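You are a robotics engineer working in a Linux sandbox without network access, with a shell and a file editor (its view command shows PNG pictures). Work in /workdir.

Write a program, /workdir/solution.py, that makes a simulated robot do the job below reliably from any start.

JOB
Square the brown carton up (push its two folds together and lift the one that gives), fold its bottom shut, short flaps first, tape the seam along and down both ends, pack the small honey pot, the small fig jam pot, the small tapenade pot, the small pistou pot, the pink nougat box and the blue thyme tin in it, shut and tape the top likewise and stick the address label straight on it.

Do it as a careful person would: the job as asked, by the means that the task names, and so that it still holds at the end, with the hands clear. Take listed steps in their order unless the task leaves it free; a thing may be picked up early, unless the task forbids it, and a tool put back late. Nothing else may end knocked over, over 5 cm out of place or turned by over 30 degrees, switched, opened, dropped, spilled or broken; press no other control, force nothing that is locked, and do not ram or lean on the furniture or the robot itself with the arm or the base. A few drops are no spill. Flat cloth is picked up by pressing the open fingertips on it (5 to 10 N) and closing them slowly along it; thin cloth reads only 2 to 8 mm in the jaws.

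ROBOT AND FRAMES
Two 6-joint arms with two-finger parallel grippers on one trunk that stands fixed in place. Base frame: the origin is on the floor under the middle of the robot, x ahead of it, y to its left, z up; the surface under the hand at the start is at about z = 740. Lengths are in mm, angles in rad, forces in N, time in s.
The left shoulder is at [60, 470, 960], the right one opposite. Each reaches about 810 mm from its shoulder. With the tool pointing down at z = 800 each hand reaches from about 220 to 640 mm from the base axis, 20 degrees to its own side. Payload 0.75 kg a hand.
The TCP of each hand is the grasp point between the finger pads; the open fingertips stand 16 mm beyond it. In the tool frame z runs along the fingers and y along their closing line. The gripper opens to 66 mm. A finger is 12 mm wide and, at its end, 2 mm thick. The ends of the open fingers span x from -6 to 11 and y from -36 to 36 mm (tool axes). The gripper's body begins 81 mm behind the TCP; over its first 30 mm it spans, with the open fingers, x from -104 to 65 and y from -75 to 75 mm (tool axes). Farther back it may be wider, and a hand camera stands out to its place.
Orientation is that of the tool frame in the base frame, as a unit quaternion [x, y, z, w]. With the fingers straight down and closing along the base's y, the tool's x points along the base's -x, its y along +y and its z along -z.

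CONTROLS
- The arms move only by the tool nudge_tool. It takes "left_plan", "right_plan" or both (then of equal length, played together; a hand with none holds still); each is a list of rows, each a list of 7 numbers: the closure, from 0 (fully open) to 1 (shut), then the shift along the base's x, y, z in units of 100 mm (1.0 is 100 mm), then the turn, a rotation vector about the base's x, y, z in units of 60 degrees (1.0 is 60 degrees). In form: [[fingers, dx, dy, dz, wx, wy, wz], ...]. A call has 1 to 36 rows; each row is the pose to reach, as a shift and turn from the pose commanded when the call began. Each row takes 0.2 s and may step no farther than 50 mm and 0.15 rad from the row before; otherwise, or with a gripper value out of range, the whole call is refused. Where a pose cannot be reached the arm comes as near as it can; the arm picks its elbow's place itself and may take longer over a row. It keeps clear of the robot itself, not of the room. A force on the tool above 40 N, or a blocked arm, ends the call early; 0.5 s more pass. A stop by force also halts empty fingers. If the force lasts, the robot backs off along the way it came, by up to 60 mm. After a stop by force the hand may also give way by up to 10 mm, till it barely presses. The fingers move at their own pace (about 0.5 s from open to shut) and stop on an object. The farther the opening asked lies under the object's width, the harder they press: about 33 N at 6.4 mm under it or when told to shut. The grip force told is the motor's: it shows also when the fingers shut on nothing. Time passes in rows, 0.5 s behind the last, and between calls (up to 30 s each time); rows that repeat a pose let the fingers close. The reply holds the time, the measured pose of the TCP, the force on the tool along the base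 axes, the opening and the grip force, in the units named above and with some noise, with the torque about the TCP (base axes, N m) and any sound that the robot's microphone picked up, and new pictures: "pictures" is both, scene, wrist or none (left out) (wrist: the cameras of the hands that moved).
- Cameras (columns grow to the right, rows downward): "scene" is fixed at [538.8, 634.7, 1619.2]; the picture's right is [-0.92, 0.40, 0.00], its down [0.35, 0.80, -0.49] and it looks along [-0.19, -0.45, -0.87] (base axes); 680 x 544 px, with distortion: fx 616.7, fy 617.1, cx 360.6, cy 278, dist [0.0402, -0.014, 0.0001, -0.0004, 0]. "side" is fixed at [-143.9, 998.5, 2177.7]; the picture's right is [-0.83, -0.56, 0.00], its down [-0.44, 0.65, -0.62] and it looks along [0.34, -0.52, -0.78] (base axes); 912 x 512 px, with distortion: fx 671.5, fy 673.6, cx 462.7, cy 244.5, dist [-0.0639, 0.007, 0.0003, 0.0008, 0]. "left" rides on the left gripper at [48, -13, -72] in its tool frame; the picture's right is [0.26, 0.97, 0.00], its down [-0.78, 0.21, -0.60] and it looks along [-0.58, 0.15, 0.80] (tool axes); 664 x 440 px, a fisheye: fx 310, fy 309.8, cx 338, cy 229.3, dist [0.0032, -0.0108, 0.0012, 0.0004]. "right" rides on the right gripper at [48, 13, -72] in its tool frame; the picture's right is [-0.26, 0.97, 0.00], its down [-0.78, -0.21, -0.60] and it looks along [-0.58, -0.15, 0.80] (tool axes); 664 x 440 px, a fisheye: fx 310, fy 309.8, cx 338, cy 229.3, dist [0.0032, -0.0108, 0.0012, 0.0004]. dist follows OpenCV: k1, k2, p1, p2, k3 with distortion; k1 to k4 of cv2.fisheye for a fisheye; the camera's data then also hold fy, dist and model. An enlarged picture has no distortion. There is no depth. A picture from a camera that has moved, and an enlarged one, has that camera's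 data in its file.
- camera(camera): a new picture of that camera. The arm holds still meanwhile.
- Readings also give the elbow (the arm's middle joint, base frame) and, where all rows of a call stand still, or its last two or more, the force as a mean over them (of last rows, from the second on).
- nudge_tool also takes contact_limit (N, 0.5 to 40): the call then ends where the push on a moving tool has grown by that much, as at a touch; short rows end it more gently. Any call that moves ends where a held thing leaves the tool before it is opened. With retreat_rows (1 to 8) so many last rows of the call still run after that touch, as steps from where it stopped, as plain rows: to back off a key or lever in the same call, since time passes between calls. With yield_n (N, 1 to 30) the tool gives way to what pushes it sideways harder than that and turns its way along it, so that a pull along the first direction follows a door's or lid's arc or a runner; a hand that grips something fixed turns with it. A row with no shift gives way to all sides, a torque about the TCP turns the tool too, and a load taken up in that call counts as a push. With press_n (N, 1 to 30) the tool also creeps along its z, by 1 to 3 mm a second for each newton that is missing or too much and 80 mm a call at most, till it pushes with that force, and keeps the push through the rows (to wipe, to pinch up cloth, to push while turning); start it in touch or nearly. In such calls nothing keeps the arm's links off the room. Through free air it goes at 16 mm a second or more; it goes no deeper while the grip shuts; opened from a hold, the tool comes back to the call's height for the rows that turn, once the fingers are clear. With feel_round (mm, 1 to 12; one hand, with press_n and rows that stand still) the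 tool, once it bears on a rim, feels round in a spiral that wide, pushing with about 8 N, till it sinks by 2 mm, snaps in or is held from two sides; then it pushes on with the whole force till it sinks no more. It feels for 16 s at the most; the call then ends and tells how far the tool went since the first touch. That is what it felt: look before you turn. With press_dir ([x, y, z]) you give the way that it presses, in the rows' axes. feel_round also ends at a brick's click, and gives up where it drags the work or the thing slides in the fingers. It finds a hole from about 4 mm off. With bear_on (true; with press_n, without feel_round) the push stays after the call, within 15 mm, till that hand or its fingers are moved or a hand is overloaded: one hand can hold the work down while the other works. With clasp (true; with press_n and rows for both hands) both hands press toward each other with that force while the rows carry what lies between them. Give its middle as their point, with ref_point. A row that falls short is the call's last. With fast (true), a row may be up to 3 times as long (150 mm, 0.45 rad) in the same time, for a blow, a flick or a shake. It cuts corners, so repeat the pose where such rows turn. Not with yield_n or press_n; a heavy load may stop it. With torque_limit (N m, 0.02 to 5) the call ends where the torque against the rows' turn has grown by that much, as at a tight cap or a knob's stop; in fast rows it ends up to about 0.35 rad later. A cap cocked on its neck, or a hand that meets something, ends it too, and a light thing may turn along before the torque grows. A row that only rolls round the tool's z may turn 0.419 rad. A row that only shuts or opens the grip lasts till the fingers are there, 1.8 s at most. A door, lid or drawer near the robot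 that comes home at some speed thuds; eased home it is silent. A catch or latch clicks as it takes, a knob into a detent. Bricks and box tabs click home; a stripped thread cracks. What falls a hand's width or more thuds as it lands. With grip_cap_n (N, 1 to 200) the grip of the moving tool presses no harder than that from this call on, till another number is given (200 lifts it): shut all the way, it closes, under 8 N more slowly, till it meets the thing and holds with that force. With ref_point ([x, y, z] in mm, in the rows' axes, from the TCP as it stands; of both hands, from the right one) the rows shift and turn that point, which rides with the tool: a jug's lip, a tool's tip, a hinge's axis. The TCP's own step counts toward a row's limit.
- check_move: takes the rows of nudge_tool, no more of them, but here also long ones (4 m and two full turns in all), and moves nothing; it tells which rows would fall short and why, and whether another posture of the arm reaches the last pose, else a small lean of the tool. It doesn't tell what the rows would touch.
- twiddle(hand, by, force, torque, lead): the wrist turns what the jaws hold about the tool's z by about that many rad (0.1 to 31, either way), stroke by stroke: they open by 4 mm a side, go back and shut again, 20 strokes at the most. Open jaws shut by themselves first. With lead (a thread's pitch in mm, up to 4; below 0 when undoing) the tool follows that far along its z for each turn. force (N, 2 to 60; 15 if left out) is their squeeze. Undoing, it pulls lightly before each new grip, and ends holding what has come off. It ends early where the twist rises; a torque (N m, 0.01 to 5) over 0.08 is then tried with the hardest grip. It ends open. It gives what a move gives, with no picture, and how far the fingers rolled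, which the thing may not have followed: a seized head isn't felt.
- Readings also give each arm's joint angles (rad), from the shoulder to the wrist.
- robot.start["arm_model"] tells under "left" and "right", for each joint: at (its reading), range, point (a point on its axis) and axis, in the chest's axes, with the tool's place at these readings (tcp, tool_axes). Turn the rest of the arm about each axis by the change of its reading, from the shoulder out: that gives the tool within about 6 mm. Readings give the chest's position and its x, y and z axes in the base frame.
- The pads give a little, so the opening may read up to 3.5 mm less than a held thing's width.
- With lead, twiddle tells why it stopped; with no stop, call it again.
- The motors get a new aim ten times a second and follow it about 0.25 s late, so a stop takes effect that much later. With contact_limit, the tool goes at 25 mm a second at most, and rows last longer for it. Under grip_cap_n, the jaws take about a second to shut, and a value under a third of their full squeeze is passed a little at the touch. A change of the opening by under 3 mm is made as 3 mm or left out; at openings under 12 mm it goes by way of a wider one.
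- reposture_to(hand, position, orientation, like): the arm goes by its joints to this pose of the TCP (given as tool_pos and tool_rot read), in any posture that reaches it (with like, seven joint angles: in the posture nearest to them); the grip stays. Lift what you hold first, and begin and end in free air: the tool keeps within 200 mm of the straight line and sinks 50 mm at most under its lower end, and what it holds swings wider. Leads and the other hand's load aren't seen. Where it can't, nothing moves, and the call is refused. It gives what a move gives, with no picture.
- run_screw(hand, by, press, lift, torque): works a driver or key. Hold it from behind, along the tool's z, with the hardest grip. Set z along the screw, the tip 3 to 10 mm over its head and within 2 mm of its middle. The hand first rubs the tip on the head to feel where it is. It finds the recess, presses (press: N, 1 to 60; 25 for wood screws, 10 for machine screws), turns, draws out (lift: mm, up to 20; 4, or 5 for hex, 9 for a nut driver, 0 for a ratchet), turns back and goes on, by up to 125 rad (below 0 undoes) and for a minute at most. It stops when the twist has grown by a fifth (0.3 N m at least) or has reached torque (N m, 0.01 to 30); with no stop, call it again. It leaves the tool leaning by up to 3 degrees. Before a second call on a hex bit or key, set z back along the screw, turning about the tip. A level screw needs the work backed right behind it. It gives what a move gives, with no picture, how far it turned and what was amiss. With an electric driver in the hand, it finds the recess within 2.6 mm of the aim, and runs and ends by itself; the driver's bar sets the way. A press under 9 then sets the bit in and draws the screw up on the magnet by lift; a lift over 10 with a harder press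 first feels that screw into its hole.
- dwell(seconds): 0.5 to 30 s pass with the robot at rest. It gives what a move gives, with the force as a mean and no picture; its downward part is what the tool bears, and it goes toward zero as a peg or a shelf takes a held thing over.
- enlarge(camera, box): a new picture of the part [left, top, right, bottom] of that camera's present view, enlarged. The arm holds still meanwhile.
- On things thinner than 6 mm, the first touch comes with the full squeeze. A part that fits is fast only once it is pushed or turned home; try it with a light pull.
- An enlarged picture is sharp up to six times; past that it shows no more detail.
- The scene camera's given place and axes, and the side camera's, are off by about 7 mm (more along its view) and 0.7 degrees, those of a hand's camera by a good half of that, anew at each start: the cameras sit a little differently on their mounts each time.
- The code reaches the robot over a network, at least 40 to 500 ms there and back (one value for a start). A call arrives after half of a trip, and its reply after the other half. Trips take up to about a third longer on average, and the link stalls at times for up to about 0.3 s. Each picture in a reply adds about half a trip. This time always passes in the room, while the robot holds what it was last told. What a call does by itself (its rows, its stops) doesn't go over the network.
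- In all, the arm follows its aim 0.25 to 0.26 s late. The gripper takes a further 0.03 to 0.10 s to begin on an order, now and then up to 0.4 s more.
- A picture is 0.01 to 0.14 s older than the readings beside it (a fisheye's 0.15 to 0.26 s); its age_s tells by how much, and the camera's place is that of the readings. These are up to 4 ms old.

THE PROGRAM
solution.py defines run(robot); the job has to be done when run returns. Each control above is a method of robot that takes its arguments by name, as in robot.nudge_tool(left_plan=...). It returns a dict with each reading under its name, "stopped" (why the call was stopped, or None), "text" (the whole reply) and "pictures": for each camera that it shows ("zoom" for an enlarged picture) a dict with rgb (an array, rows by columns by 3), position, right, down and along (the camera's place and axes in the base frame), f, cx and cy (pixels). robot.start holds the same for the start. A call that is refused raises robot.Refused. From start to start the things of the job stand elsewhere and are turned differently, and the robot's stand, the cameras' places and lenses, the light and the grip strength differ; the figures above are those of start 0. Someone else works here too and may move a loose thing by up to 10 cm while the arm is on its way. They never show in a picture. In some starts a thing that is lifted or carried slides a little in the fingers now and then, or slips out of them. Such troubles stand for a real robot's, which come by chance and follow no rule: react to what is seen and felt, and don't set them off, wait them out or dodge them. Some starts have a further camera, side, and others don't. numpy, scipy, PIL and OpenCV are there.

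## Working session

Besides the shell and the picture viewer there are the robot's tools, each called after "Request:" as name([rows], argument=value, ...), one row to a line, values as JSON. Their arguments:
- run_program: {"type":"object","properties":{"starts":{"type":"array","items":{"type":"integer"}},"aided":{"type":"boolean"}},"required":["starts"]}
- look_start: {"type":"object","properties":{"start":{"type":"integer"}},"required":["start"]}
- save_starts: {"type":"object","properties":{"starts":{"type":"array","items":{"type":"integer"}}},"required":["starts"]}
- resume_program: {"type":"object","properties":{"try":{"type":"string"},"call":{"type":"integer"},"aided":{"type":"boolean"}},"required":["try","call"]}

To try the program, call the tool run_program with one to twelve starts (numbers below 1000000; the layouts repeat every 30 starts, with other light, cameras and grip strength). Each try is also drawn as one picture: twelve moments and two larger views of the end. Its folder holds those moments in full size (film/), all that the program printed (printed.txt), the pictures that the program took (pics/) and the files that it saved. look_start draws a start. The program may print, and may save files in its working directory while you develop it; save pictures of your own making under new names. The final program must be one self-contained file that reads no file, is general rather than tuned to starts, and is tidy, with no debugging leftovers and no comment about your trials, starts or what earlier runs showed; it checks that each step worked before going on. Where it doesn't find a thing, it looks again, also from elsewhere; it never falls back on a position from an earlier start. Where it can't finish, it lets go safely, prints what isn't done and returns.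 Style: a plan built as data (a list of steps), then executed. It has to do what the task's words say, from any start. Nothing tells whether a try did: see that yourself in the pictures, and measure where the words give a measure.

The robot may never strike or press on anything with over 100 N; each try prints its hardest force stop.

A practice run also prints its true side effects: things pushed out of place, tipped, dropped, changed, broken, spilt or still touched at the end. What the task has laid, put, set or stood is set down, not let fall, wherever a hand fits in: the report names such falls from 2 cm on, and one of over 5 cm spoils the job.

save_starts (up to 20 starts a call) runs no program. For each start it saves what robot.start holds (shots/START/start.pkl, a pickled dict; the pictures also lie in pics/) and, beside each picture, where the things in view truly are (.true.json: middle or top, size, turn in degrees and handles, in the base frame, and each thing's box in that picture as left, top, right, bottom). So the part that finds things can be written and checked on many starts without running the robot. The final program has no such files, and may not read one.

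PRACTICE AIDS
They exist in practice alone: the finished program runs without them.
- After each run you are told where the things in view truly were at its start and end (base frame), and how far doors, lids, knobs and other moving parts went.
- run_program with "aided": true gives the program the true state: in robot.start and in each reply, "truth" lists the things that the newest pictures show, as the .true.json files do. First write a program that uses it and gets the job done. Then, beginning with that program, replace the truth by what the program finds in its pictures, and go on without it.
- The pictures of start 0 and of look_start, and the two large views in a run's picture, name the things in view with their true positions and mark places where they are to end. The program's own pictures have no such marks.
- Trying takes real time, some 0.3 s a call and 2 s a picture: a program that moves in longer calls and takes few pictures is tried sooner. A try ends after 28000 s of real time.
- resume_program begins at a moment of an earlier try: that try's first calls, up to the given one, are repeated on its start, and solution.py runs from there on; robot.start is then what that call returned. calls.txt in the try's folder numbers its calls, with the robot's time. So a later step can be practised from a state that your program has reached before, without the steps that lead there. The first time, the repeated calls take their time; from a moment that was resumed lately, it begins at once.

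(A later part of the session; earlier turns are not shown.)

```bash
cd /workdir && cat lib/g_job.py
```

```text
# ---------------------------------------------------------------- the work

class Job(Eyes):
    """The steps of the job. Each looks before it acts, and checks what it has done."""

    holding = False  # whether the left hand lies on the carton's flaps
    labelled = False  # whether the label has been brought to the carton
    nod = slid = 0  # how far the tape gun has turned and slid in the grip

    def attempt(self, title, method, args):
        """Do a step. If it fails, take the hands back, look at the carton again and try anew. Tells whether it worked."""
        for again in range(4):
            try:
                if again:
                    self.recover()
                getattr(self, method)(**args)
                return True
            except Trouble as trouble:
                print(f'Could not {title}: {trouble}.')
        return False

    def recover(self):
        free = ['right'] if self.holding else HANDS
        for h in free:
            self.withdraw(h)
        if self.carton and not self.holding:
            self.see_carton('left')

    def give_up(self):
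        """Put the tape gun down if it is held, and take the hands away."""
        acts = [(self.put_gun, ())] * (self.arms['right'].load is not None) + [(self.withdraw, (h,)) for h in HANDS] + [(self.park, (HANDS,))]
        for act, args in acts:
            try:
                act(*args)
            except Trouble as trouble:
                print(f'While letting go: {trouble}.')

    def park(self, hands):
        for h in hands:
            self.travel(h, tip_at(vec(340, 340 * SIDE[h], 980), DOWN, 0))

    def pinch_flap(self, hand, pose):
        """Slide the half-open fingers over a flap's edge and shut them on it."""
        self.go(**{hand: (*pose[:2], .5)}, step=16)
        self.go(**{hand: (*pose[:2], 1)}, hold=2)
        if not 1 < self.arms[hand].gap < 6:
            raise Trouble(f'the {hand} hand missed the flap')

    # ------------------------------------------------------------ squaring

    def squaring(self, place, along, angle, press=0, bend=0, off=(0, 0), up=(0, 0)):
        """Both hands at the folds of the carton, which lay flat at this place and is open by an angle. The right one presses
        toward the wall's foot and bends the creases; the left one holds against it and slides the carton toward the table's middle."""
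        origin, axes = frame(place)
        slide = (SQUARED_Y - place[1]) * np.interp(angle, (20, 60), (0, 1))
        force = press * vec(0, cos(angle), -sin(angle)) + bend * vec(0, sin(angle), cos(angle))
        against = force[1] - .4 * force[2] * np.interp(angle, (15, 25, 60, 70, 86), (0, 1, 1, 0, -.5))
        left = vec(along, LONG + CARD * sin(angle) + off[0] + slide, 2.5 + up[0])
        right = vec(along, slide - LONG - 2 * WIDE * cos(angle) - off[1], CARD + 2 * WIDE * sin(angle) + up[1])
        tilts = np.interp(angle, (30, 60, 84), (17, 22, 28)), np.interp(angle, (10, 45, 87, 112), (14, 35, 40, 32))
        return {'left': tip_at(origin + axes @ left, axes @ rot(X, -tilts[0]) @ aim(-Z, -Y), 1, (9, 0, 16), axes @ (-max(against, 0) * Y)),
                'right': tip_at(origin + axes @ right, axes @ rot(X, tilts[1]) @ DOWN, 0, (0, -33, 16), axes @ force)}

    def squaring_ease(self, place, along):
        way = [self.squaring(place, along, 2, off=(7, 7))] + [self.squaring(place, along, a) for a in (12, 20, 32, 50, 86)]
        rim = box_skin(flat_boxes(place)[0], 15)
        room = min(box_distance(rim, b).min() for b in self.obstacles(but=('table', 'carton')))
        return sum(self.ease(h, [w[h] for w in way], ['carton']) for h in HANDS) - max(0, .4 - room / 40) ** 2

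    def slide_flat(self):
        """Slide the flat carton, by two fingertips on it, to where the hands get at both its folds."""
        options = [(vec(x, y, 0), along) for x in (360, 380, 400) for y in range(50, 160, 10) for along in (0, -25)]
        goal, self.along = max(options, key=lambda o: self.squaring_ease(*o) - abs(o[0] - (405, 90, 0)).sum() / 5000 + o[1] / 5000)
        for _ in range(4):
            place = self.see_flat()
            if (abs(place - goal) < (10, 6, 2.5)).all():
                return

            def tips(t, up=0, force=0):
                out = {}
                for h, y in (('left', 20), ('right', -220)):
                    a, b, p = (origin + axes @ vec(0, y, 12 + up) for origin, axes in map(frame, (place, goal, place + t * (goal - place))))
                    out[h] = tip_at(p, rot(X, -8 * SIDE[h]) @ DOWN, 1, force=force * (.4 * (t > 0) * (b - a) / max(norm(b - a), 5) - Z))
                return out

            for h in HANDS:
                self.travel(h, tips(0, 70)[h], tips(1)[h])
            self.go(**tips(0), step=15)
            self.go(**tips(0, 0, 9))
            self.go(**{h: [tips(t, 0, 9)[h] for t in (.02, .25, .5, .75, 1)] for h in HANDS}, step=8)
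            self.go(**{h: [tips(1)[h], tips(1, 70)[h]] for h in HANDS}, step=15)
            self.flat, self.things['carton'] = goal, flat_boxes(goal)
        raise Trouble('the flat carton does not slide into place')

    def square(self):
        """Push the two folds together, lift the right one, and bend the walls on past square so that they stay."""
        def hands(*state, **more):
            return self.squaring(self.flat, self.along, *state, **more)

        def opening(*angles):
            way = [hands(a, np.interp(a, (60, 86, 95, 102, 112, 125), (16, 25, 25, 15, 8, 3)), .089 * min(a, 62) + cos(a)) for a in angles]
            return {h: [w[h] for w in way] for h in HANDS}

        for h in HANDS:
            self.travel(h, hands(2, off=(7, 7), up=(60, 60))[h], *opening(12, 50, 86, 135)[h])
        self.go(**hands(2, off=(7, 7), up=(6, 5)), step=12)
        self.settle(*HANDS)
        self.go(**hands(2, off=(7, 7)), step=3)
        self.go(**hands(2), step=3)
        self.go(**hands(2, 16), hold=1)
        self.go(**opening(7), step=3, hold=1)
        self.go(**opening(12, 20, 30), step=6)
        if abs(norm(self.arms['left'].tip((9, 0, 16)) - self.arms['right'].tip((0, -33, 16))) - 387) > 7:
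            self.go(**hands(30))
            self.go(**{h: [hands(a)[h] for a in (20, 10, 4)] for h in HANDS}, step=10)
            self.go(**{h: [hands(4, off=(8, 8), up=(z, z))[h] for z in (0, 60)] for h in HANDS}, step=10)
            self.slide_flat()
            raise Trouble('the flat carton does not open')
        self.go(**opening(45, 60, 72, 86), step=8)
        self.go(left=hands(86, off=(14, 0), up=(3, 0))['left'], right=opening(94)['right'], step=5)
        self.go(left=[hands(86, off=(y, 0), up=(z, 0))['left'] for y, z in ((18, 45), (95, 150), (190, 230))])
        self.go(right=opening(102, 112, 125, 135.5)['right'], step=8)
        self.call('dwell', seconds=7)
        self.go(right=[hands(a, 0, bend, up=(0, up))['right'] for a, bend, up in ((130, 3, 1), (115, 1, 1), (100, 0, 2), (90, 0, 3), (78, 0, 4))], step=6)
        self.go(right=hands(76, off=(0, 20), up=(0, 50))['right'], step=12)
        self.expect(Carton((self.flat[0], SQUARED_Y), rot(Z, self.flat[2]) @ LYING))
        if abs(self.see_carton('left').skew) > 18:
            raise Trouble('the carton does not stay square')

    # ------------------------------------------------------------ moving the carton

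    def tip(self, place, axes, contact):
        """Clasp the carton by its sides, lift it a little, tip it by a quarter turn and set it down at a place."""
        start = self.carton
        if start.axes[:, 2] @ axes[:, 2] > .7:
            return
        across = np.round(start.axes.T @ Y * .7)
        half, before = abs(across @ vec(LONG, WIDE, 0)) + 1.5, start.axes @ across
        yaw = wrap(heading(axes @ across) - heading(before))
        turn = np.degrees(logm(rot(Z, -yaw) @ axes @ start.axes.T) @ before)
        down = -Z * np.sign(start.axes[2, 2] + axes[2, 2])

        def hands(t, up=0, out=0, force=0):
            carton = start.but(start.middle[:2] + t * (place - start.middle[:2]), rot(Z, yaw * t) @ rot(before, turn * t) @ start.axes)
            p, side, eye = carton.at(*contact) + up * Z, carton.axes @ across, carton.axes @ down
            lean = 11 * eye[2]
            return {'left': tip_at(p + (half + out) * side, aim(-cos(lean) * side - sin(lean) * eye, eye), 0, force=-force * side),
                    'right': tip_at(p - (half + out) * side, aim(cos(11) * side - sin(11) * Z, -Z), 1, force=force * side)}

        way = [hands(0, 0, 0, 10)] + [hands(t, 15, 0, 10) for t in np.linspace(0, 1, 10)] + [hands(1, 0, 0, 10)]
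        for h in HANDS:
            self.travel(h, hands(0, 15, 25)[h], *[w[h] for w in way])
        self.go(**hands(0, 0, 3), step=10)
        self.guesses = [start.but(place, axes)]
        self.go(**way[0])
        self.go(**way[1], step=12)
        self.go(**{h: [w[h] for w in way[2:]] for h in HANDS}, step=12, turn=5)
        self.go(**hands(1))
        self.go(**hands(1, 15, 25), step=10)
        self.expect(self.guesses.pop())
        self.see_carton('left')

    def other_end(self):
        """From here on, work on the end that is still open."""
        self.expect(Carton(self.carton.middle, self.carton.axes @ rot(Y, 180), lower=90))

    def swing(self, place):
        """Take the carton by a long flap and turn it till its seam runs away from the robot."""
        start = self.carton

        def hand(t, back=0, grip=1, up=0):
            carton = start.but(start.middle[:2] + t * (place - start.middle[:2]), rot(Z, (1 - t) * heading(start.axes[:, 0])))
            crease, axes = carton.flap('left')
            R = carton.axes @ rot(Y, 15 - 37 * t) @ DOWN
            return tip_at(crease + 66 * axes[:, 1] - back * R[:, 2] + up * Z, R, grip)

        self.park(['right'])
        self.travel('left', hand(0, 55, .5), hand(.5), hand(1))
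        self.pinch_flap('left', hand(0))
        self.go(left=[hand(t, up=2) for t in np.linspace(0, 1, 6)] + [hand(1)], step=12, turn=4)
        self.go(left=hand(1, 0, .6), hold=2)
        self.go(left=[hand(1, 42, .6), (hand(1, 42)[0] + vec(-20, 50, 10), None)])
        self.expect(start.but(place, EYE3))
        self.see_carton('left')

    def push(self, hand, wall, place, slope):
        """Push the upright carton by a wall to a place, with the tips of an open hand that slopes down toward it."""
        start = self.carton

        def at(t, out=0, up=0, force=0):
            carton = start.but(start.middle[:2] + t * (place - start.middle[:2]), rot(Z, heading(start.axes[:, 0]) * max(0, 1 - 2 * t)))
            middle, axes, _ = carton.wall(wall)
            away = axes[:, 2]
            return tip_at(middle + (CARD / 2 + out) * away + (24 + up) * Z, aim(-cos(slope) * away - sin(slope) * Z, -Z), 0, (-2, 0, 16), -force * away)

        self.travel(hand, at(0, 25, 25), at(0), at(1))
        self.go(**{hand: [at(0, 5)] + [at(t, force=2) for t in (.25, .5, 1)]}, step=8)
        self.go(**{hand: at(1, 25, 25)})
        self.expect(start.but(place, EYE3))
        self.see_carton(hand)

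    def shove(self, hand, place, slope):
        """Push the carton sideways to a place, and then away from the robot if it has come too near."""
        self.park([OTHER[hand]])
        self.push(hand, hand, place, slope)
        if self.carton.middle[0] < place[0] - 9:
            self.push(hand, 'near', vec(place[0], self.carton.middle[1]), 62)
        if norm(self.carton.middle[:2] - place) > 20:
            raise Trouble('the carton does not slide into place')

    # ------------------------------------------------------------ the flaps

    def fold_short(self, most, tilts, lean, aside):
        """Push both short flaps in at once, on past level, so that they stay well bent. The left hand takes the far one.
        Tilts, lean and aside give, over the flaps' angle, how each hand stands to get there."""
        carton = self.carton

        def hand(h, angle, off=3, up=65):
            name = 'far' if h == 'left' else 'near'
            crease, axes = carton.flap(name, angle)
            out, side = carton.wall(name)[1][:, 2], carton.axes[:, 1] * SIDE[h]
            tilt, over, along = (np.interp(angle, (0, 45, 80, most), row[h]) for row in (tilts, lean, aside))
            back = cos(tilt) * (cos(over) * Z + sin(over) * side) + sin(tilt) * out
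            return tip_at(crease + up * axes[:, 1] + off * axes[:, 2] + along * side, aim(-back, -out), 1, (9 if angle < tilt + 45 else 4, 0, 16))

        def both(angles, *more):
            return {h: [hand(h, a, *more) for a in angles] for h in HANDS}

        for h in HANDS:
            self.travel(h, hand(h, 0, 16, 105 if tilts[h][0] < 20 else 80), *both((0, 60, most))[h])
        self.go(**both([0], 14), step=10)
        self.go(**both(np.linspace(0, most, 10)), step=8, hold=1)
        rest = .58 * (most - 9)
        self.go(**both(np.linspace(most, rest - 12, 6)), step=10)
        self.go(**both([rest - 20], 25, 85))
        self.expect(carton.but(far=rest, near=rest, skew=0))
        seen = self.see_carton('left')
        if min(seen.flaps['far'], seen.flaps['near']) < 35:
            raise Trouble('the short flaps do not stay bent')

    def holder(self, x, y, z, force=0, along=0, grip=0):
        """The left hand lying low across the carton's end, its fingertips at this place above the creases."""
        axes = self.carton.axes
        return tip_at(self.carton.at(x, y, RIM + z), axes @ aim(-sin(60) * Y - cos(60) * Z, Z), grip, (0, 0, 16), axes @ vec(along, 0, -force))

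    def fold_long(self, tilt, most, eye):
        """Hold the short flaps down, fold each long flap over them by its end, and leave the left hand lying on both."""
        carton = self.carton

        def presser(z):
            R = carton.axes @ rot(X, max(0, z - 50) * .3) @ aim(-Z, Y)
            return tip_at(carton.at(0, -20 - max(0, z - 65) / 2, RIM + z), R, 0)

        def pinch(h, angle, back=0, grip=1):
            crease, axes = carton.flap(h, angle)
            R = carton.axes @ rot(X, angle * SIDE[h]) @ aim(sin(tilt) * X - cos(tilt) * Z, eye * Z)
            return tip_at(crease + 70 * axes[:, 1] - 78 * carton.axes[:, 0] - back * R[:, 2], R, grip)

        def fold(h):
            first = carton.flaps[h]
            self.travel(h, pinch(h, first, 65, .5), *[pinch(h, a) for a in (first, 40, most)])
            self.pinch_flap(h, pinch(h, first))
            self.go(**{h: [pinch(h, a) for a in np.linspace(first, most, 6)[1:]]}, step=10)

        def on_flap(angle, off=3):
            return self.holder(15, WIDE + 2 - 60 * sin(angle) + off * cos(angle), 60 * cos(angle) + off * sin(angle))

        rest, short_free = carton.flaps['left'], carton.flaps['right'] < 20
        if short_free:
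            self.travel('right', presser(120), presser(0))
            self.go(right=[presser(90), presser(65)])
            self.go(right=presser(-10), step=10)
            self.expect(carton.but(far=96, near=96))
            fold('left')
            rest = max(rest, .58 * (most - 9))
< truncated lines 277-321 >
...se Trouble('the tape gun is not where it was')
        self.gun = seen
        p, R = self.gun_pose(0, 0, 0)
        self.go(right=[(p + 30 * Z, R), (p, R)], step=12)
        self.go(right=(p, R, 1), hold=3, limits={'grip_cap_n': 200})
        if not 18 < arm.gap < 28:
            raise Trouble('the hand missed the tape gun')
        del self.things['gun']
        self.nod = self.slid = 0
        arm.cargo = (np.vstack([box_skin(b) for b in GUN_BOXES]) - GUN_HOLD) @ GUN_GRIP
        self.go(right=[self.gun_pose(*r) for r in GUN_ROLL[1:]], step=10, turn=4)
        arm.load = .4, GUN_GRIP.T @ vec(85, 15, -3)
        self.go(right=self.gun_pose(75, 35, -14, 100), step=10)

    def put_gun(self):
        arm = self.arms['right']
        self.go(right=self.gun_pose(*GUN_ROLL[-1], 25), step=15)
        self.go(right=self.gun_pose(*GUN_ROLL[-1]), step=6)
        arm.unload()
        self.go(right=[self.gun_pose(*r) for r in GUN_ROLL[-2::-1]], step=10, turn=4)
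        self.go(right=(None, None, .3), hold=2)
        self.shift('right', 90 * Z)
        self.things['gun'] = gun_boxes(self.gun)

    def roller(self, x, z, pitch, along=0, down=0):
        """The right hand with the gun's roller at this place on the seam, where it pushes along it and down.
        Under load the gun twists, nods and slides in the grip, and the hand makes up for that."""
        G = self.carton.axes @ rot(Y, pitch) @ rot(X, 90)
        reach, force = -G @ GUN_HOLD, self.carton.axes @ vec(along, 0, -down)
        torque = np.cross(reach, force) / 1000
        moment = (torque + np.cross(G @ vec(85, 15, 0), 3.9 * Z) / 1000) @ G[:, 2]
        twist = np.sign(moment) * np.interp(abs(moment), (0, .5, .8, 1.1), (0, 1.5, 9.5, 14))
        return (self.carton.at(x, 0, RIM + 2 + ROLLER + z) - reach - self.slid * G[:, 0],
                G @ rot(Z, twist) @ rot(Y, -self.nod) @ GUN_GRIP, None, np.r_[force, torque])

    def tape(self, pitch):
        """Tape the seam and both ends, take the hands back, and see that the strip is there."""
        arm = self.arms['right']
        if self.nod or not arm.load:
            self.take_gun()
        if not self.holding:
            self.travel('left', self.holder(12, -40, 110), self.holder(12, -15, 3))
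            self.go(left=self.holder(12, -40, 70), step=10)
            self.hold_down()
        self.holding, self.guesses = False, [self.carton.but(left=53, right=53)]
        try:
            self.roll_tape(pitch)
        finally:
            p, R = arm.pose()
            x = (p - R @ GUN_GRIP.T @ GUN_HOLD - self.carton.middle) @ self.carton.axes[:, 0]
            out = -25 if x < -LONG else 10 if x > LONG else 0
            self.go(right=[(p + self.carton.axes @ vec(out, 0, 7), R, None, NO_PUSH), self.roller(x + 1.8 * out, 32, np.interp(x, (-100, 0), (60, 90))),
                           self.roller(min(x + 1.8 * out, 80), 100, 55)], step=8)
            x, y, _ = (self.arms['left'].tip() - self.carton.middle) @ self.carton.axes
            self.go(left=[self.holder(x, y, 3), self.holder(x - 10, y + 40, 70)])
            self.go(right=[self.gun_pose(85, 40, -5, 260, 170), self.gun_pose(75, 35, -14, 100)], step=15)
        if min(self.see_carton('left').flaps.values()) < 90:
            raise Trouble('the flaps have sprung open')
        for part, point, where in (('seam', (0, 0, RIM), (130, 60, 280)), ('near', (-LONG, 0, RIM - 25), (125, 30, 230)),
                                   ('far', (LONG, 0, RIM - 25), (68, 30, 220))):
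            self.find(f'the tape ({part})', lambda view: is_taped(view, self.carton, part), 'left', self.carton.at(*point), *where)

    def roll_tape(self, pitch):
        """Roll a strip up the far end, along the seam and down the near end, and cut it there, while the left hand holds
        the flaps down. On the near end the gun stands at this pitch."""
        carton, end, off = self.carton, LONG + CARD + ROLLER, np.zeros(2)

        def roller(x, z, *more):
            return self.roller(x + off[0], z + off[1], *more)

        def lag():
            return self.lag('right', -GUN_HOLD @ GUN_GRIP) @ carton.axes

        def press(way, x, z, pitch, along, down, nod=0):
            """Press the roller this way on a face, and note how far from its expected place that is met."""
            touch = roller(x, z, pitch)
            self.nod += nod
            self.go(right=[touch, roller(x, z, pitch, along, down)], step=5, turn=3)
            if lag() @ way > 13:
                raise Trouble('the roller slipped off the carton')
            off[:] += np.clip(lag() @ way, -12, 12) * way[::2]
            self.go(right=roller(x, z, pitch, along, down), step=5)

        def centre(z):
            """See how far the roller is off the seam; the poses that follow make up for it."""
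            aside = roller_aside(self.view('left'), carton, LANDING, z, lag()[1]) - lag()[1]
            self.nod += np.degrees(aside / -GUN_HOLD[0])
            return abs(aside)

        x, y, _ = (self.arms['left'].tip() - carton.middle) @ carton.axes
        self.go(left=self.holder(x, y, 3, 19, 3))
        self.go(right=[roller(end, 45, 80), roller(LANDING, 35, 100), roller(LANDING, 16, 100)], step=20, turn=4)
        centre(14 + lag()[2])
        self.go(right=[roller(LANDING + 15, 22, 95), roller(end + 16, 18, 85), roller(end + 10, -53, 92)], step=15, turn=4)
        press(-X, end, -53, 92, -LEG_PRESS, 0)
        self.go(right=roller(end, -12, 92, -LEG_PRESS), step=5)
        off[0], self.nod, self.slid = 0, self.nod + 4, 5
        self.go(right=[roller(end - 8, -17, 96), roller(end - 8, 14, 100), roller(LANDING, 14, 100)], step=6, turn=3)
        press(-Z, LANDING, 0, 100, -1, 8)
        if centre(0) > 5:
            self.go(right=[roller(LANDING, 5, 100), roller(LANDING, 0, 100), roller(LANDING, 0, 100, -1, 8)], step=5)
        self.go(left=[self.holder(x, y, 10), self.holder(x, 10, 14), self.holder(0, 58, 14), self.holder(0, 58, 3, 14)], step=8)
        self.go(right=roller(-TOP_END, 0, 100, -1, 8), step=8)
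        self.go(right=[roller(-TOP_END, 1, 100), roller(-97, 3, 70), roller(-97, 3, pitch)], left=self.holder(0, 58, 3, 20, -3), step=10, turn=5)
        self.go(right=[roller(-112, 3, pitch), roller(-end - 6, -9, pitch), roller(-end - 6, -LEG_START, pitch)], step=5)
        off[1] -= np.clip(lag()[2], 0, 8)
        press(X, -end, -LEG_START, pitch, LEG_PRESS, 1, 6)
        self.go(right=roller(-end, -53, pitch, LEG_PRESS, 1), step=5)
        self.go(right=[roller(-end, -53, 48, 5), roller(-end - 2, -53, 56, 4), roller(-end - 5, -53, 64, 4)], step=8, turn=4)

    # ------------------------------------------------------------ the goods

    def pack(self, name, spot, grips):
        """Set one of the goods on a spot of the carton's floor. Grips are the ways the hand can stand there: yaw, pitch, lean."""
        end, span = self.carton.at(*spot, CARD / 2 - SHORT_RIM), 120 if name in self.packed else 30
        if name not in self.packed:
            self.fetch(name, end, grips)
        self.packed[name] = self.find(f'the packed {name}', lambda view: place_good(view, name, end, span, end[2]), 'left', self.carton.middle, 110, 82, 300)

    def fetch(self, name, end, grips):
        arm, carton, size = self.arms['left'], self.carton, GOODS[name]
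        hold = vec(0 if size is POT else 14, 0, size[2] - 18)

        def closure(spare):
            return max(0, 1 - (size[1] + spare) / 66)

        def hand(p, axes, grip, up=0, closed=None):
            return tip_at(p + axes @ hold + up * Z, axes @ grip, closed)

        def way(place, turn, grip):
            start, axes = frame((*place[:2], place[2] + turn), BOARD)
            back, clear = wrap(heading(carton.axes[:, 0]) - place[2] - turn), (start[1] - carton.middle[1] - 195) / (start[1] - end[1])
            return [hand(start, axes, grip, up, closed) for up, closed in ((60, closure(17)), (40, None), (0, None), (60, None))] + [
                hand(start + t * (end - start), rot(Z, back * t) @ axes, grip, 205) for t in np.linspace(np.clip(clear, 0, .5), 1, 4)]

        place = self.see_good(name, self.goods[name], 300)
        options = [(turn, rot(Z, yaw) @ aim(-Z, X) @ rot(Y, pitch) @ rot(X, lean), k) for k, (yaw, pitch, lean) in enumerate(grips)
                   for turn in range(0, 360, 20 if size is POT else 180)]
        turn, grip, _ = max(options, key=lambda o: self.ease('left', way(place, *o[:2]), [name, 'board']) - abs(wrap(place[2] + o[0])) / 20000 - .03 * o[2])
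        above, hover, *rest = way(place, turn, grip)
        self.travel('left', above, *rest, hand(end, carton.axes, grip))
        self.go(left=hover, step=15)
        self.settle('left')
        seen = place_good(self.view('left'), name, place, 12, BOARD)
        if seen is None or abs(wrap(seen[2] - place[2], 180)) > 12:
            raise Trouble(f'the {name} is not where it was')
        place = vec(*seen[:2], place[2] + wrap(seen[2] - place[2], 180))
        _, hover, down, *carry = way(place, turn, grip)
        self.go(left=[hover, down], step=8)
        if self.lag('left')[2] > 7:
            raise Trouble(f'the fingers did not get round the {name}')
        self.go(left=(None, None, 1), hold=5, limits={'grip_cap_n': 12})
        if abs(arm.gap - size[1] + 2) > 6:
            self.go(left=(None, None, closure(17)), hold=2, limits={'grip_cap_n': 200})
            raise Trouble(f'the hand missed the {name}')
        del self.things[name]
        arm.cargo, arm.load = (box_skin(good_box(name, place), 15) - down[0]) @ down[1], (.1, 16 * Z)
        inside = (arm.skin(arm.follow([*carry, hand(end, carton.axes, grip)], arm.q)[-1:], size[1] + 8)[0] - carton.middle) @ carton.axes
        inside = inside[inside[:, 2] < RIM + FLAP]
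        middle = end - carton.axes @ ((inside.min(0) + inside.max(0)) / 2 * [1, 1, 0])
        try:
            self.go(left=[*carry, hand(middle, carton.axes, grip, 205)])
            self.settle('left')
            self.go(left=[hand(p, carton.axes, grip, up) for p, up in ((middle, 56), (end, 50), (end, 10))], step=12)
            self.go(left=hand(end, carton.axes, grip, -5), step=4)
            if self.lag('left')[2] > 16:
                raise Trouble(f'the {name} does not reach the floor of the carton')
        except Trouble:
            here = arm.pose()[0]
            if arm.load:
                back = carry[:1] + [w for w in carry[1:] if norm((w[0] - down[0])[:2]) < norm((here - down[0])[:2])]
                self.go(left=[(vec(*here[:2], back[-1][0][2]), None), *back[::-1], down], step=15)
            elif abs(here[1] - carton.middle[1]) < WIDE:
                self.packed[name] = end
            arm.unload()
            self.go(left=(None, None, closure(12)), hold=3, limits={'grip_cap_n': 200})
            raise
        arm.unload()
        self.packed[name] = end
        self.go(left=hand(end, carton.axes, grip, -3, closure(9)), hold=3)
        self.go(left=[hand(p, carton.axes, grip, up) for p, up in ((end, 40), (middle, 56), (middle, 205))], step=15, limits={'grip_cap_n': 200})

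    # ------------------------------------------------------------ the label

    def wiper(self, x, y, z, force=0):
        return self.holder(x, LABEL_ASIDE + y, 3 + z, force, grip=.6)

    def see_label(self, z, droop, span):
        """How far the label is off its place, z above the carton and drooping by an angle, as the left hand's camera sees it."""
        p, level = self.carton.at(0, LABEL_ASIDE, RIM + 2 + z), rot(self.carton.axes[:, 1], -droop)
        place = vec(*p[:2], heading(self.carton.axes[:, 0]))

        def measure(view):
            view.camera = p + level @ (view.camera[0] - p), level @ view.camera[1]
            return place_label(view, place, span, p[2])

        return self.find('the label', measure, 'left', p, 130, 70, 260) - place

    def lay_label(self):
        """Take the label by its free end, lay it along the seam on one flap and press its other end on."""
        self.label = self.find('the label', lambda view: place_label(view, self.label, (110, 110, 25)), 'right', vec(*self.label[:2], LABEL_TOP), 160, 60, 240)
        origin, axes = frame(self.label, LABEL_TOP)
        self.things['feeder'], off = feeder_boxes(self.label), np.zeros(3)

        def hand(tilt):
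            return rot(Y, tilt) @ rot(Z, -15) @ aim(X, Y)

        def pinch(x, z, tilt, grip=None):
            return tip_at(origin + axes @ vec(x - LABEL_HALF[0] + 13, 0, z), axes @ hand(tilt), grip)

        def lay(x, z, tilt):
            turn = rot(Z, -off[2])
            middle = self.carton.at(0, LABEL_ASIDE, RIM + 2 + z) - turn @ vec(*off[:2], 0)
            return tip_at(middle + turn @ self.carton.axes[:, 0] * x, turn @ self.carton.axes @ hand(tilt))

        self.travel('right', pinch(-38, 12, 15, .6), pinch(0, 0, 15), lay(-38, 70, 5), lay(-42, 6, 22))
        self.go(right=pinch(-25, 3, 15))
        self.settle('right')
        self.go(right=pinch(0, 0, 15), step=8)
        self.go(right=(None, None, 1), hold=3)
        self.go(right=[pinch(-4, 8, 14), pinch(-15, 35, 12)], step=5)
        self.go(right=[pinch(-25, 90, 8), lay(-38, 70, 5)], step=15)
        self.settle('right')
        try:
            off[:] = self.see_label(60, 16, (25, 25, 27))
        except Trouble:
            self.go(right=[pinch(-25, 90, 8), pinch(-15, 35, 12), pinch(0, 2, 15), pinch(0, 2, 15, .6), pinch(-38, 12, 15)], step=10)
            raise
        self.labelled, self.things['label'] = True, [box((-60, -50, 0), (60, 50, 70), self.carton.at(0, LABEL_ASIDE, RIM), self.carton.axes)]
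        self.travel('left', self.wiper(27, 120, 70), self.wiper(27, 0, 0))
        del self.things['label']
        self.go(right=lay(-38, 42, 5), step=10)
        self.go(right=[lay(-38, 25, 5), lay(-41, 14, 14), lay(-42, 6, 22)], step=4, turn=3)
        self.go(left=[self.wiper(27, 0, 30), self.wiper(27, 0, 0), self.wiper(27, 0, 0, 8)], step=10)
        self.go(left=self.wiper(12, 0, 0, 8), step=5)
        self.go(right=(None, None, .85), hold=2)
        self.go(right=[lay(-68, 6, 22), lay(-74, 25, 22)], step=5)
        self.go(right=[lay(-85, 50, 22), lay(-115, 85, 22)])

    def stick_label(self):
        """Lay the label on, wipe it down from end to end, and see that it is straight."""
        if self.labelled:
            self.travel('left', self.wiper(12, 0, 50), self.wiper(12, 0, 0))
            self.go(left=[self.wiper(12, 0, 0), self.wiper(12, 0, 0, 8)], step=10)
        else:
            self.lay_label()
        self.go(left=[self.wiper(-34, 0, 0, 8), self.wiper(34, 0, 0, 8)], step=8)
        self.go(left=[self.wiper(34, 0, 0), self.wiper(34, 0, 20), self.wiper(20, 130, 90)])
        if abs(self.see_label(0, 0, (40, 40, 27))[2]) > 8:
            raise Trouble('the label is not straight')


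SQUARED_Y, LEG_PRESS, LABEL_ASIDE = -14, 5.6, 38
LANDING, TOP_END, LEG_START = 91, 93, 25
GUN_ROLL = [(0, 0, 0), (8, 3, 0), (16, 6, 0), (30, 10, -3), (45, 15, -6), (60, 22, -10), (70, 30, -14)]
```

```bash
cd /workdir && sed -n 272,326p lib/g_job.py; cat lib/h_plan.py lib/i_run.py
```

```text
            self.go(right=[presser(90), presser(65)])
            self.go(right=presser(-10), step=10)
            self.expect(carton.but(far=96, near=96))
            fold('left')
            rest = max(rest, .58 * (most - 9))
            self.go(left=[pinch('left', most - 15), pinch('left', rest)], step=10)
            self.go(left=pinch('left', rest, 0, .6), hold=2)
            self.go(left=pinch('left', rest, 65, .6))
            self.expect(self.carton.but(left=rest))
        self.travel('left', on_flap(rest, 50), on_flap(90))
        self.go(left=[on_flap(rest, 8)] + [on_flap(a) for a in np.linspace(rest, 90, 5)] + [self.holder(15, 37, 3, 6)], step=10)
        self.expect(self.carton.but(left=89))
        if short_free:
            self.go(right=[presser(5), presser(65), presser(90), presser(120)])
        fold('right')
        height = 72 * cos(most) / sin(most) + 2
        self.go(left=[self.holder(15, 37, 3), self.holder(15, 35, height + 20), self.holder(15, -25, height + 16), self.holder(15, -25, height)], step=10)
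        self.go(right=pinch('right', most, 0, .85), hold=2)
        self.go(right=[pinch('right', most, 38, .85), (pinch('right', most, 38)[0] + vec(-8, -25, 50), None)])
        self.hold_down()
        self.see_carton('right')
        self.holding = True

    def hold_down(self):
        self.go(left=[self.holder(12, -15, 3), self.holder(12, -15, 3, 10)], step=5, hold=1)
        if self.lag('left')[2] > 16:
            raise Trouble('the flaps do not go down')
        self.expect(self.carton.but(far=90, near=90, left=90, right=90))

    # ------------------------------------------------------------ the tape

    def gun_pose(self, roll, pitch, yaw, up=0, aside=0):
        """The right hand with the gun at its place on the table, rolled onto its belly and raised by its handle."""
        origin, axes = frame(self.gun)
        G = axes @ rot(Z, yaw) @ rot(Y, pitch) @ rot(X, roll)
        origin = origin + axes @ vec(-min(10, roll), aside, up - (GUN_RIM @ G.T)[:, 2].min())
        return origin + G @ GUN_HOLD, G @ GUN_GRIP

    def take_gun(self):
        arm = self.arms['right']
        if arm.load:
            self.put_gun()
        self.see_gun(self.gun, (110, 110, 25), 320)
        p, R = self.gun_pose(0, 0, 0)
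        self.travel('right', (p + 90 * Z, R, .3), (p, R))
        self.go(right=(p + 55 * Z, R))
        self.settle('right')
        seen = place_gun(self.view('right'), self.gun, (12, 12, 4))
        if seen is None:
            raise Trouble('the tape gun is not where it was')
        self.gun = seen
        p, R = self.gun_pose(0, 0, 0)
        self.go(right=[(p + 30 * Z, R), (p, R)], step=12)
        self.go(right=(p, R, 1), hold=3, limits={'grip_cap_n': 200})
        if not 18 < arm.gap < 28:

# ---------------------------------------------------------------- the plan

def both(*row):
    return {'left': row, 'right': row}


PLAN = [
    ('find the flat carton', 'calibrate', {}),
    ('find the goods, the tape gun and the label', 'survey', {}),
    ('slide the flat carton clear', 'slide_flat', {}),
    ('square the carton up', 'square', {}),
    ('stand it on its top', 'tip', dict(place=vec(410, 30), axes=rot(Z, 90), contact=(0, -40, 0))),
    ('fold the short bottom flaps', 'fold_short', dict(most=128, tilts=both(45, 45, 38, 16), lean=both(0, 0, 0, 0), aside=both(0, 0, 0, 0))),
    ('turn the seam away from the robot', 'swing', dict(place=vec(402, -48))),
    ('fold the long bottom flaps', 'fold_long', dict(tilt=75, most=82, eye=1)),
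    ('take the tape gun', 'take_gun', {}),
    ('tape the bottom', 'tape', dict(pitch=38)),
    ('put the tape gun back', 'put_gun', {}),
    ('turn to the top', 'other_end', {}),
    ('lay the carton on its end wall', 'tip', dict(place=vec(390, 0), axes=rot(Y, 90), contact=(-40, 0, -15))),
    ('stand it on its bottom', 'tip', dict(place=vec(392, 28), axes=EYE3, contact=(-45, 0, 30))),
    ('push it toward the goods', 'shove', dict(hand='right', place=vec(398, 75), slope=30)),
    ('pack the honey pot', 'pack', dict(name='honey pot', spot=(65, -31), grips=[(342, 21, -8)])),
    ('pack the fig jam pot', 'pack', dict(name='fig jam pot', spot=(65, 31), grips=[(30, 24, 4)])),
    ('pack the tapenade pot', 'pack', dict(name='tapenade pot', spot=(7, -33), grips=[(150, -18, 12)])),
    ('pack the pistou pot', 'pack', dict(name='pistou pot', spot=(7, 33), grips=[(210, -18, -12)])),
    ('pack the nougat box', 'pack', dict(name='nougat box', spot=(-62, -27), grips=[(180, 9, 12), (0, -30, -10)])),
    ('pack the thyme tin', 'pack', dict(name='thyme tin', spot=(-62, 27), grips=[(180, 9, -12), (0, -30, 10)])),
    ('fold the short top flaps', 'fold_short', dict(most=112, tilts={'left': (0, -3, 0, 6), 'right': (35, 37, 36, 32)},
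                                                    lean={'left': (20, 10, 3, 3), 'right': (20, 15, 7, 7)},
                                                    aside={'left': (15, -8, -4, -4), 'right': (-20, -10, -7, -7)})),
    ('push the carton toward the tape gun', 'shove', dict(hand='left', place=vec(400, -28), slope=13)),
    ('fold the long top flaps', 'fold_long', dict(tilt=60, most=61, eye=-1)),
    ('take the tape gun', 'take_gun', {}),
    ('tape the top', 'tape', dict(pitch=42)),
    ('put the tape gun back', 'put_gun', {}),
    ('stick the label on', 'stick_label', {}),
    ('take the hands away', 'park', dict(hands=HANDS)),
]


def run(robot):
    job = Job(robot)
    for k, step in enumerate(PLAN):
        if not job.attempt(*step):
            job.give_up()
            print('Not done:', '; '.join(title for title, _, _ in PLAN[k:]))
            return
    print('The carton is packed, taped and labelled.')
```

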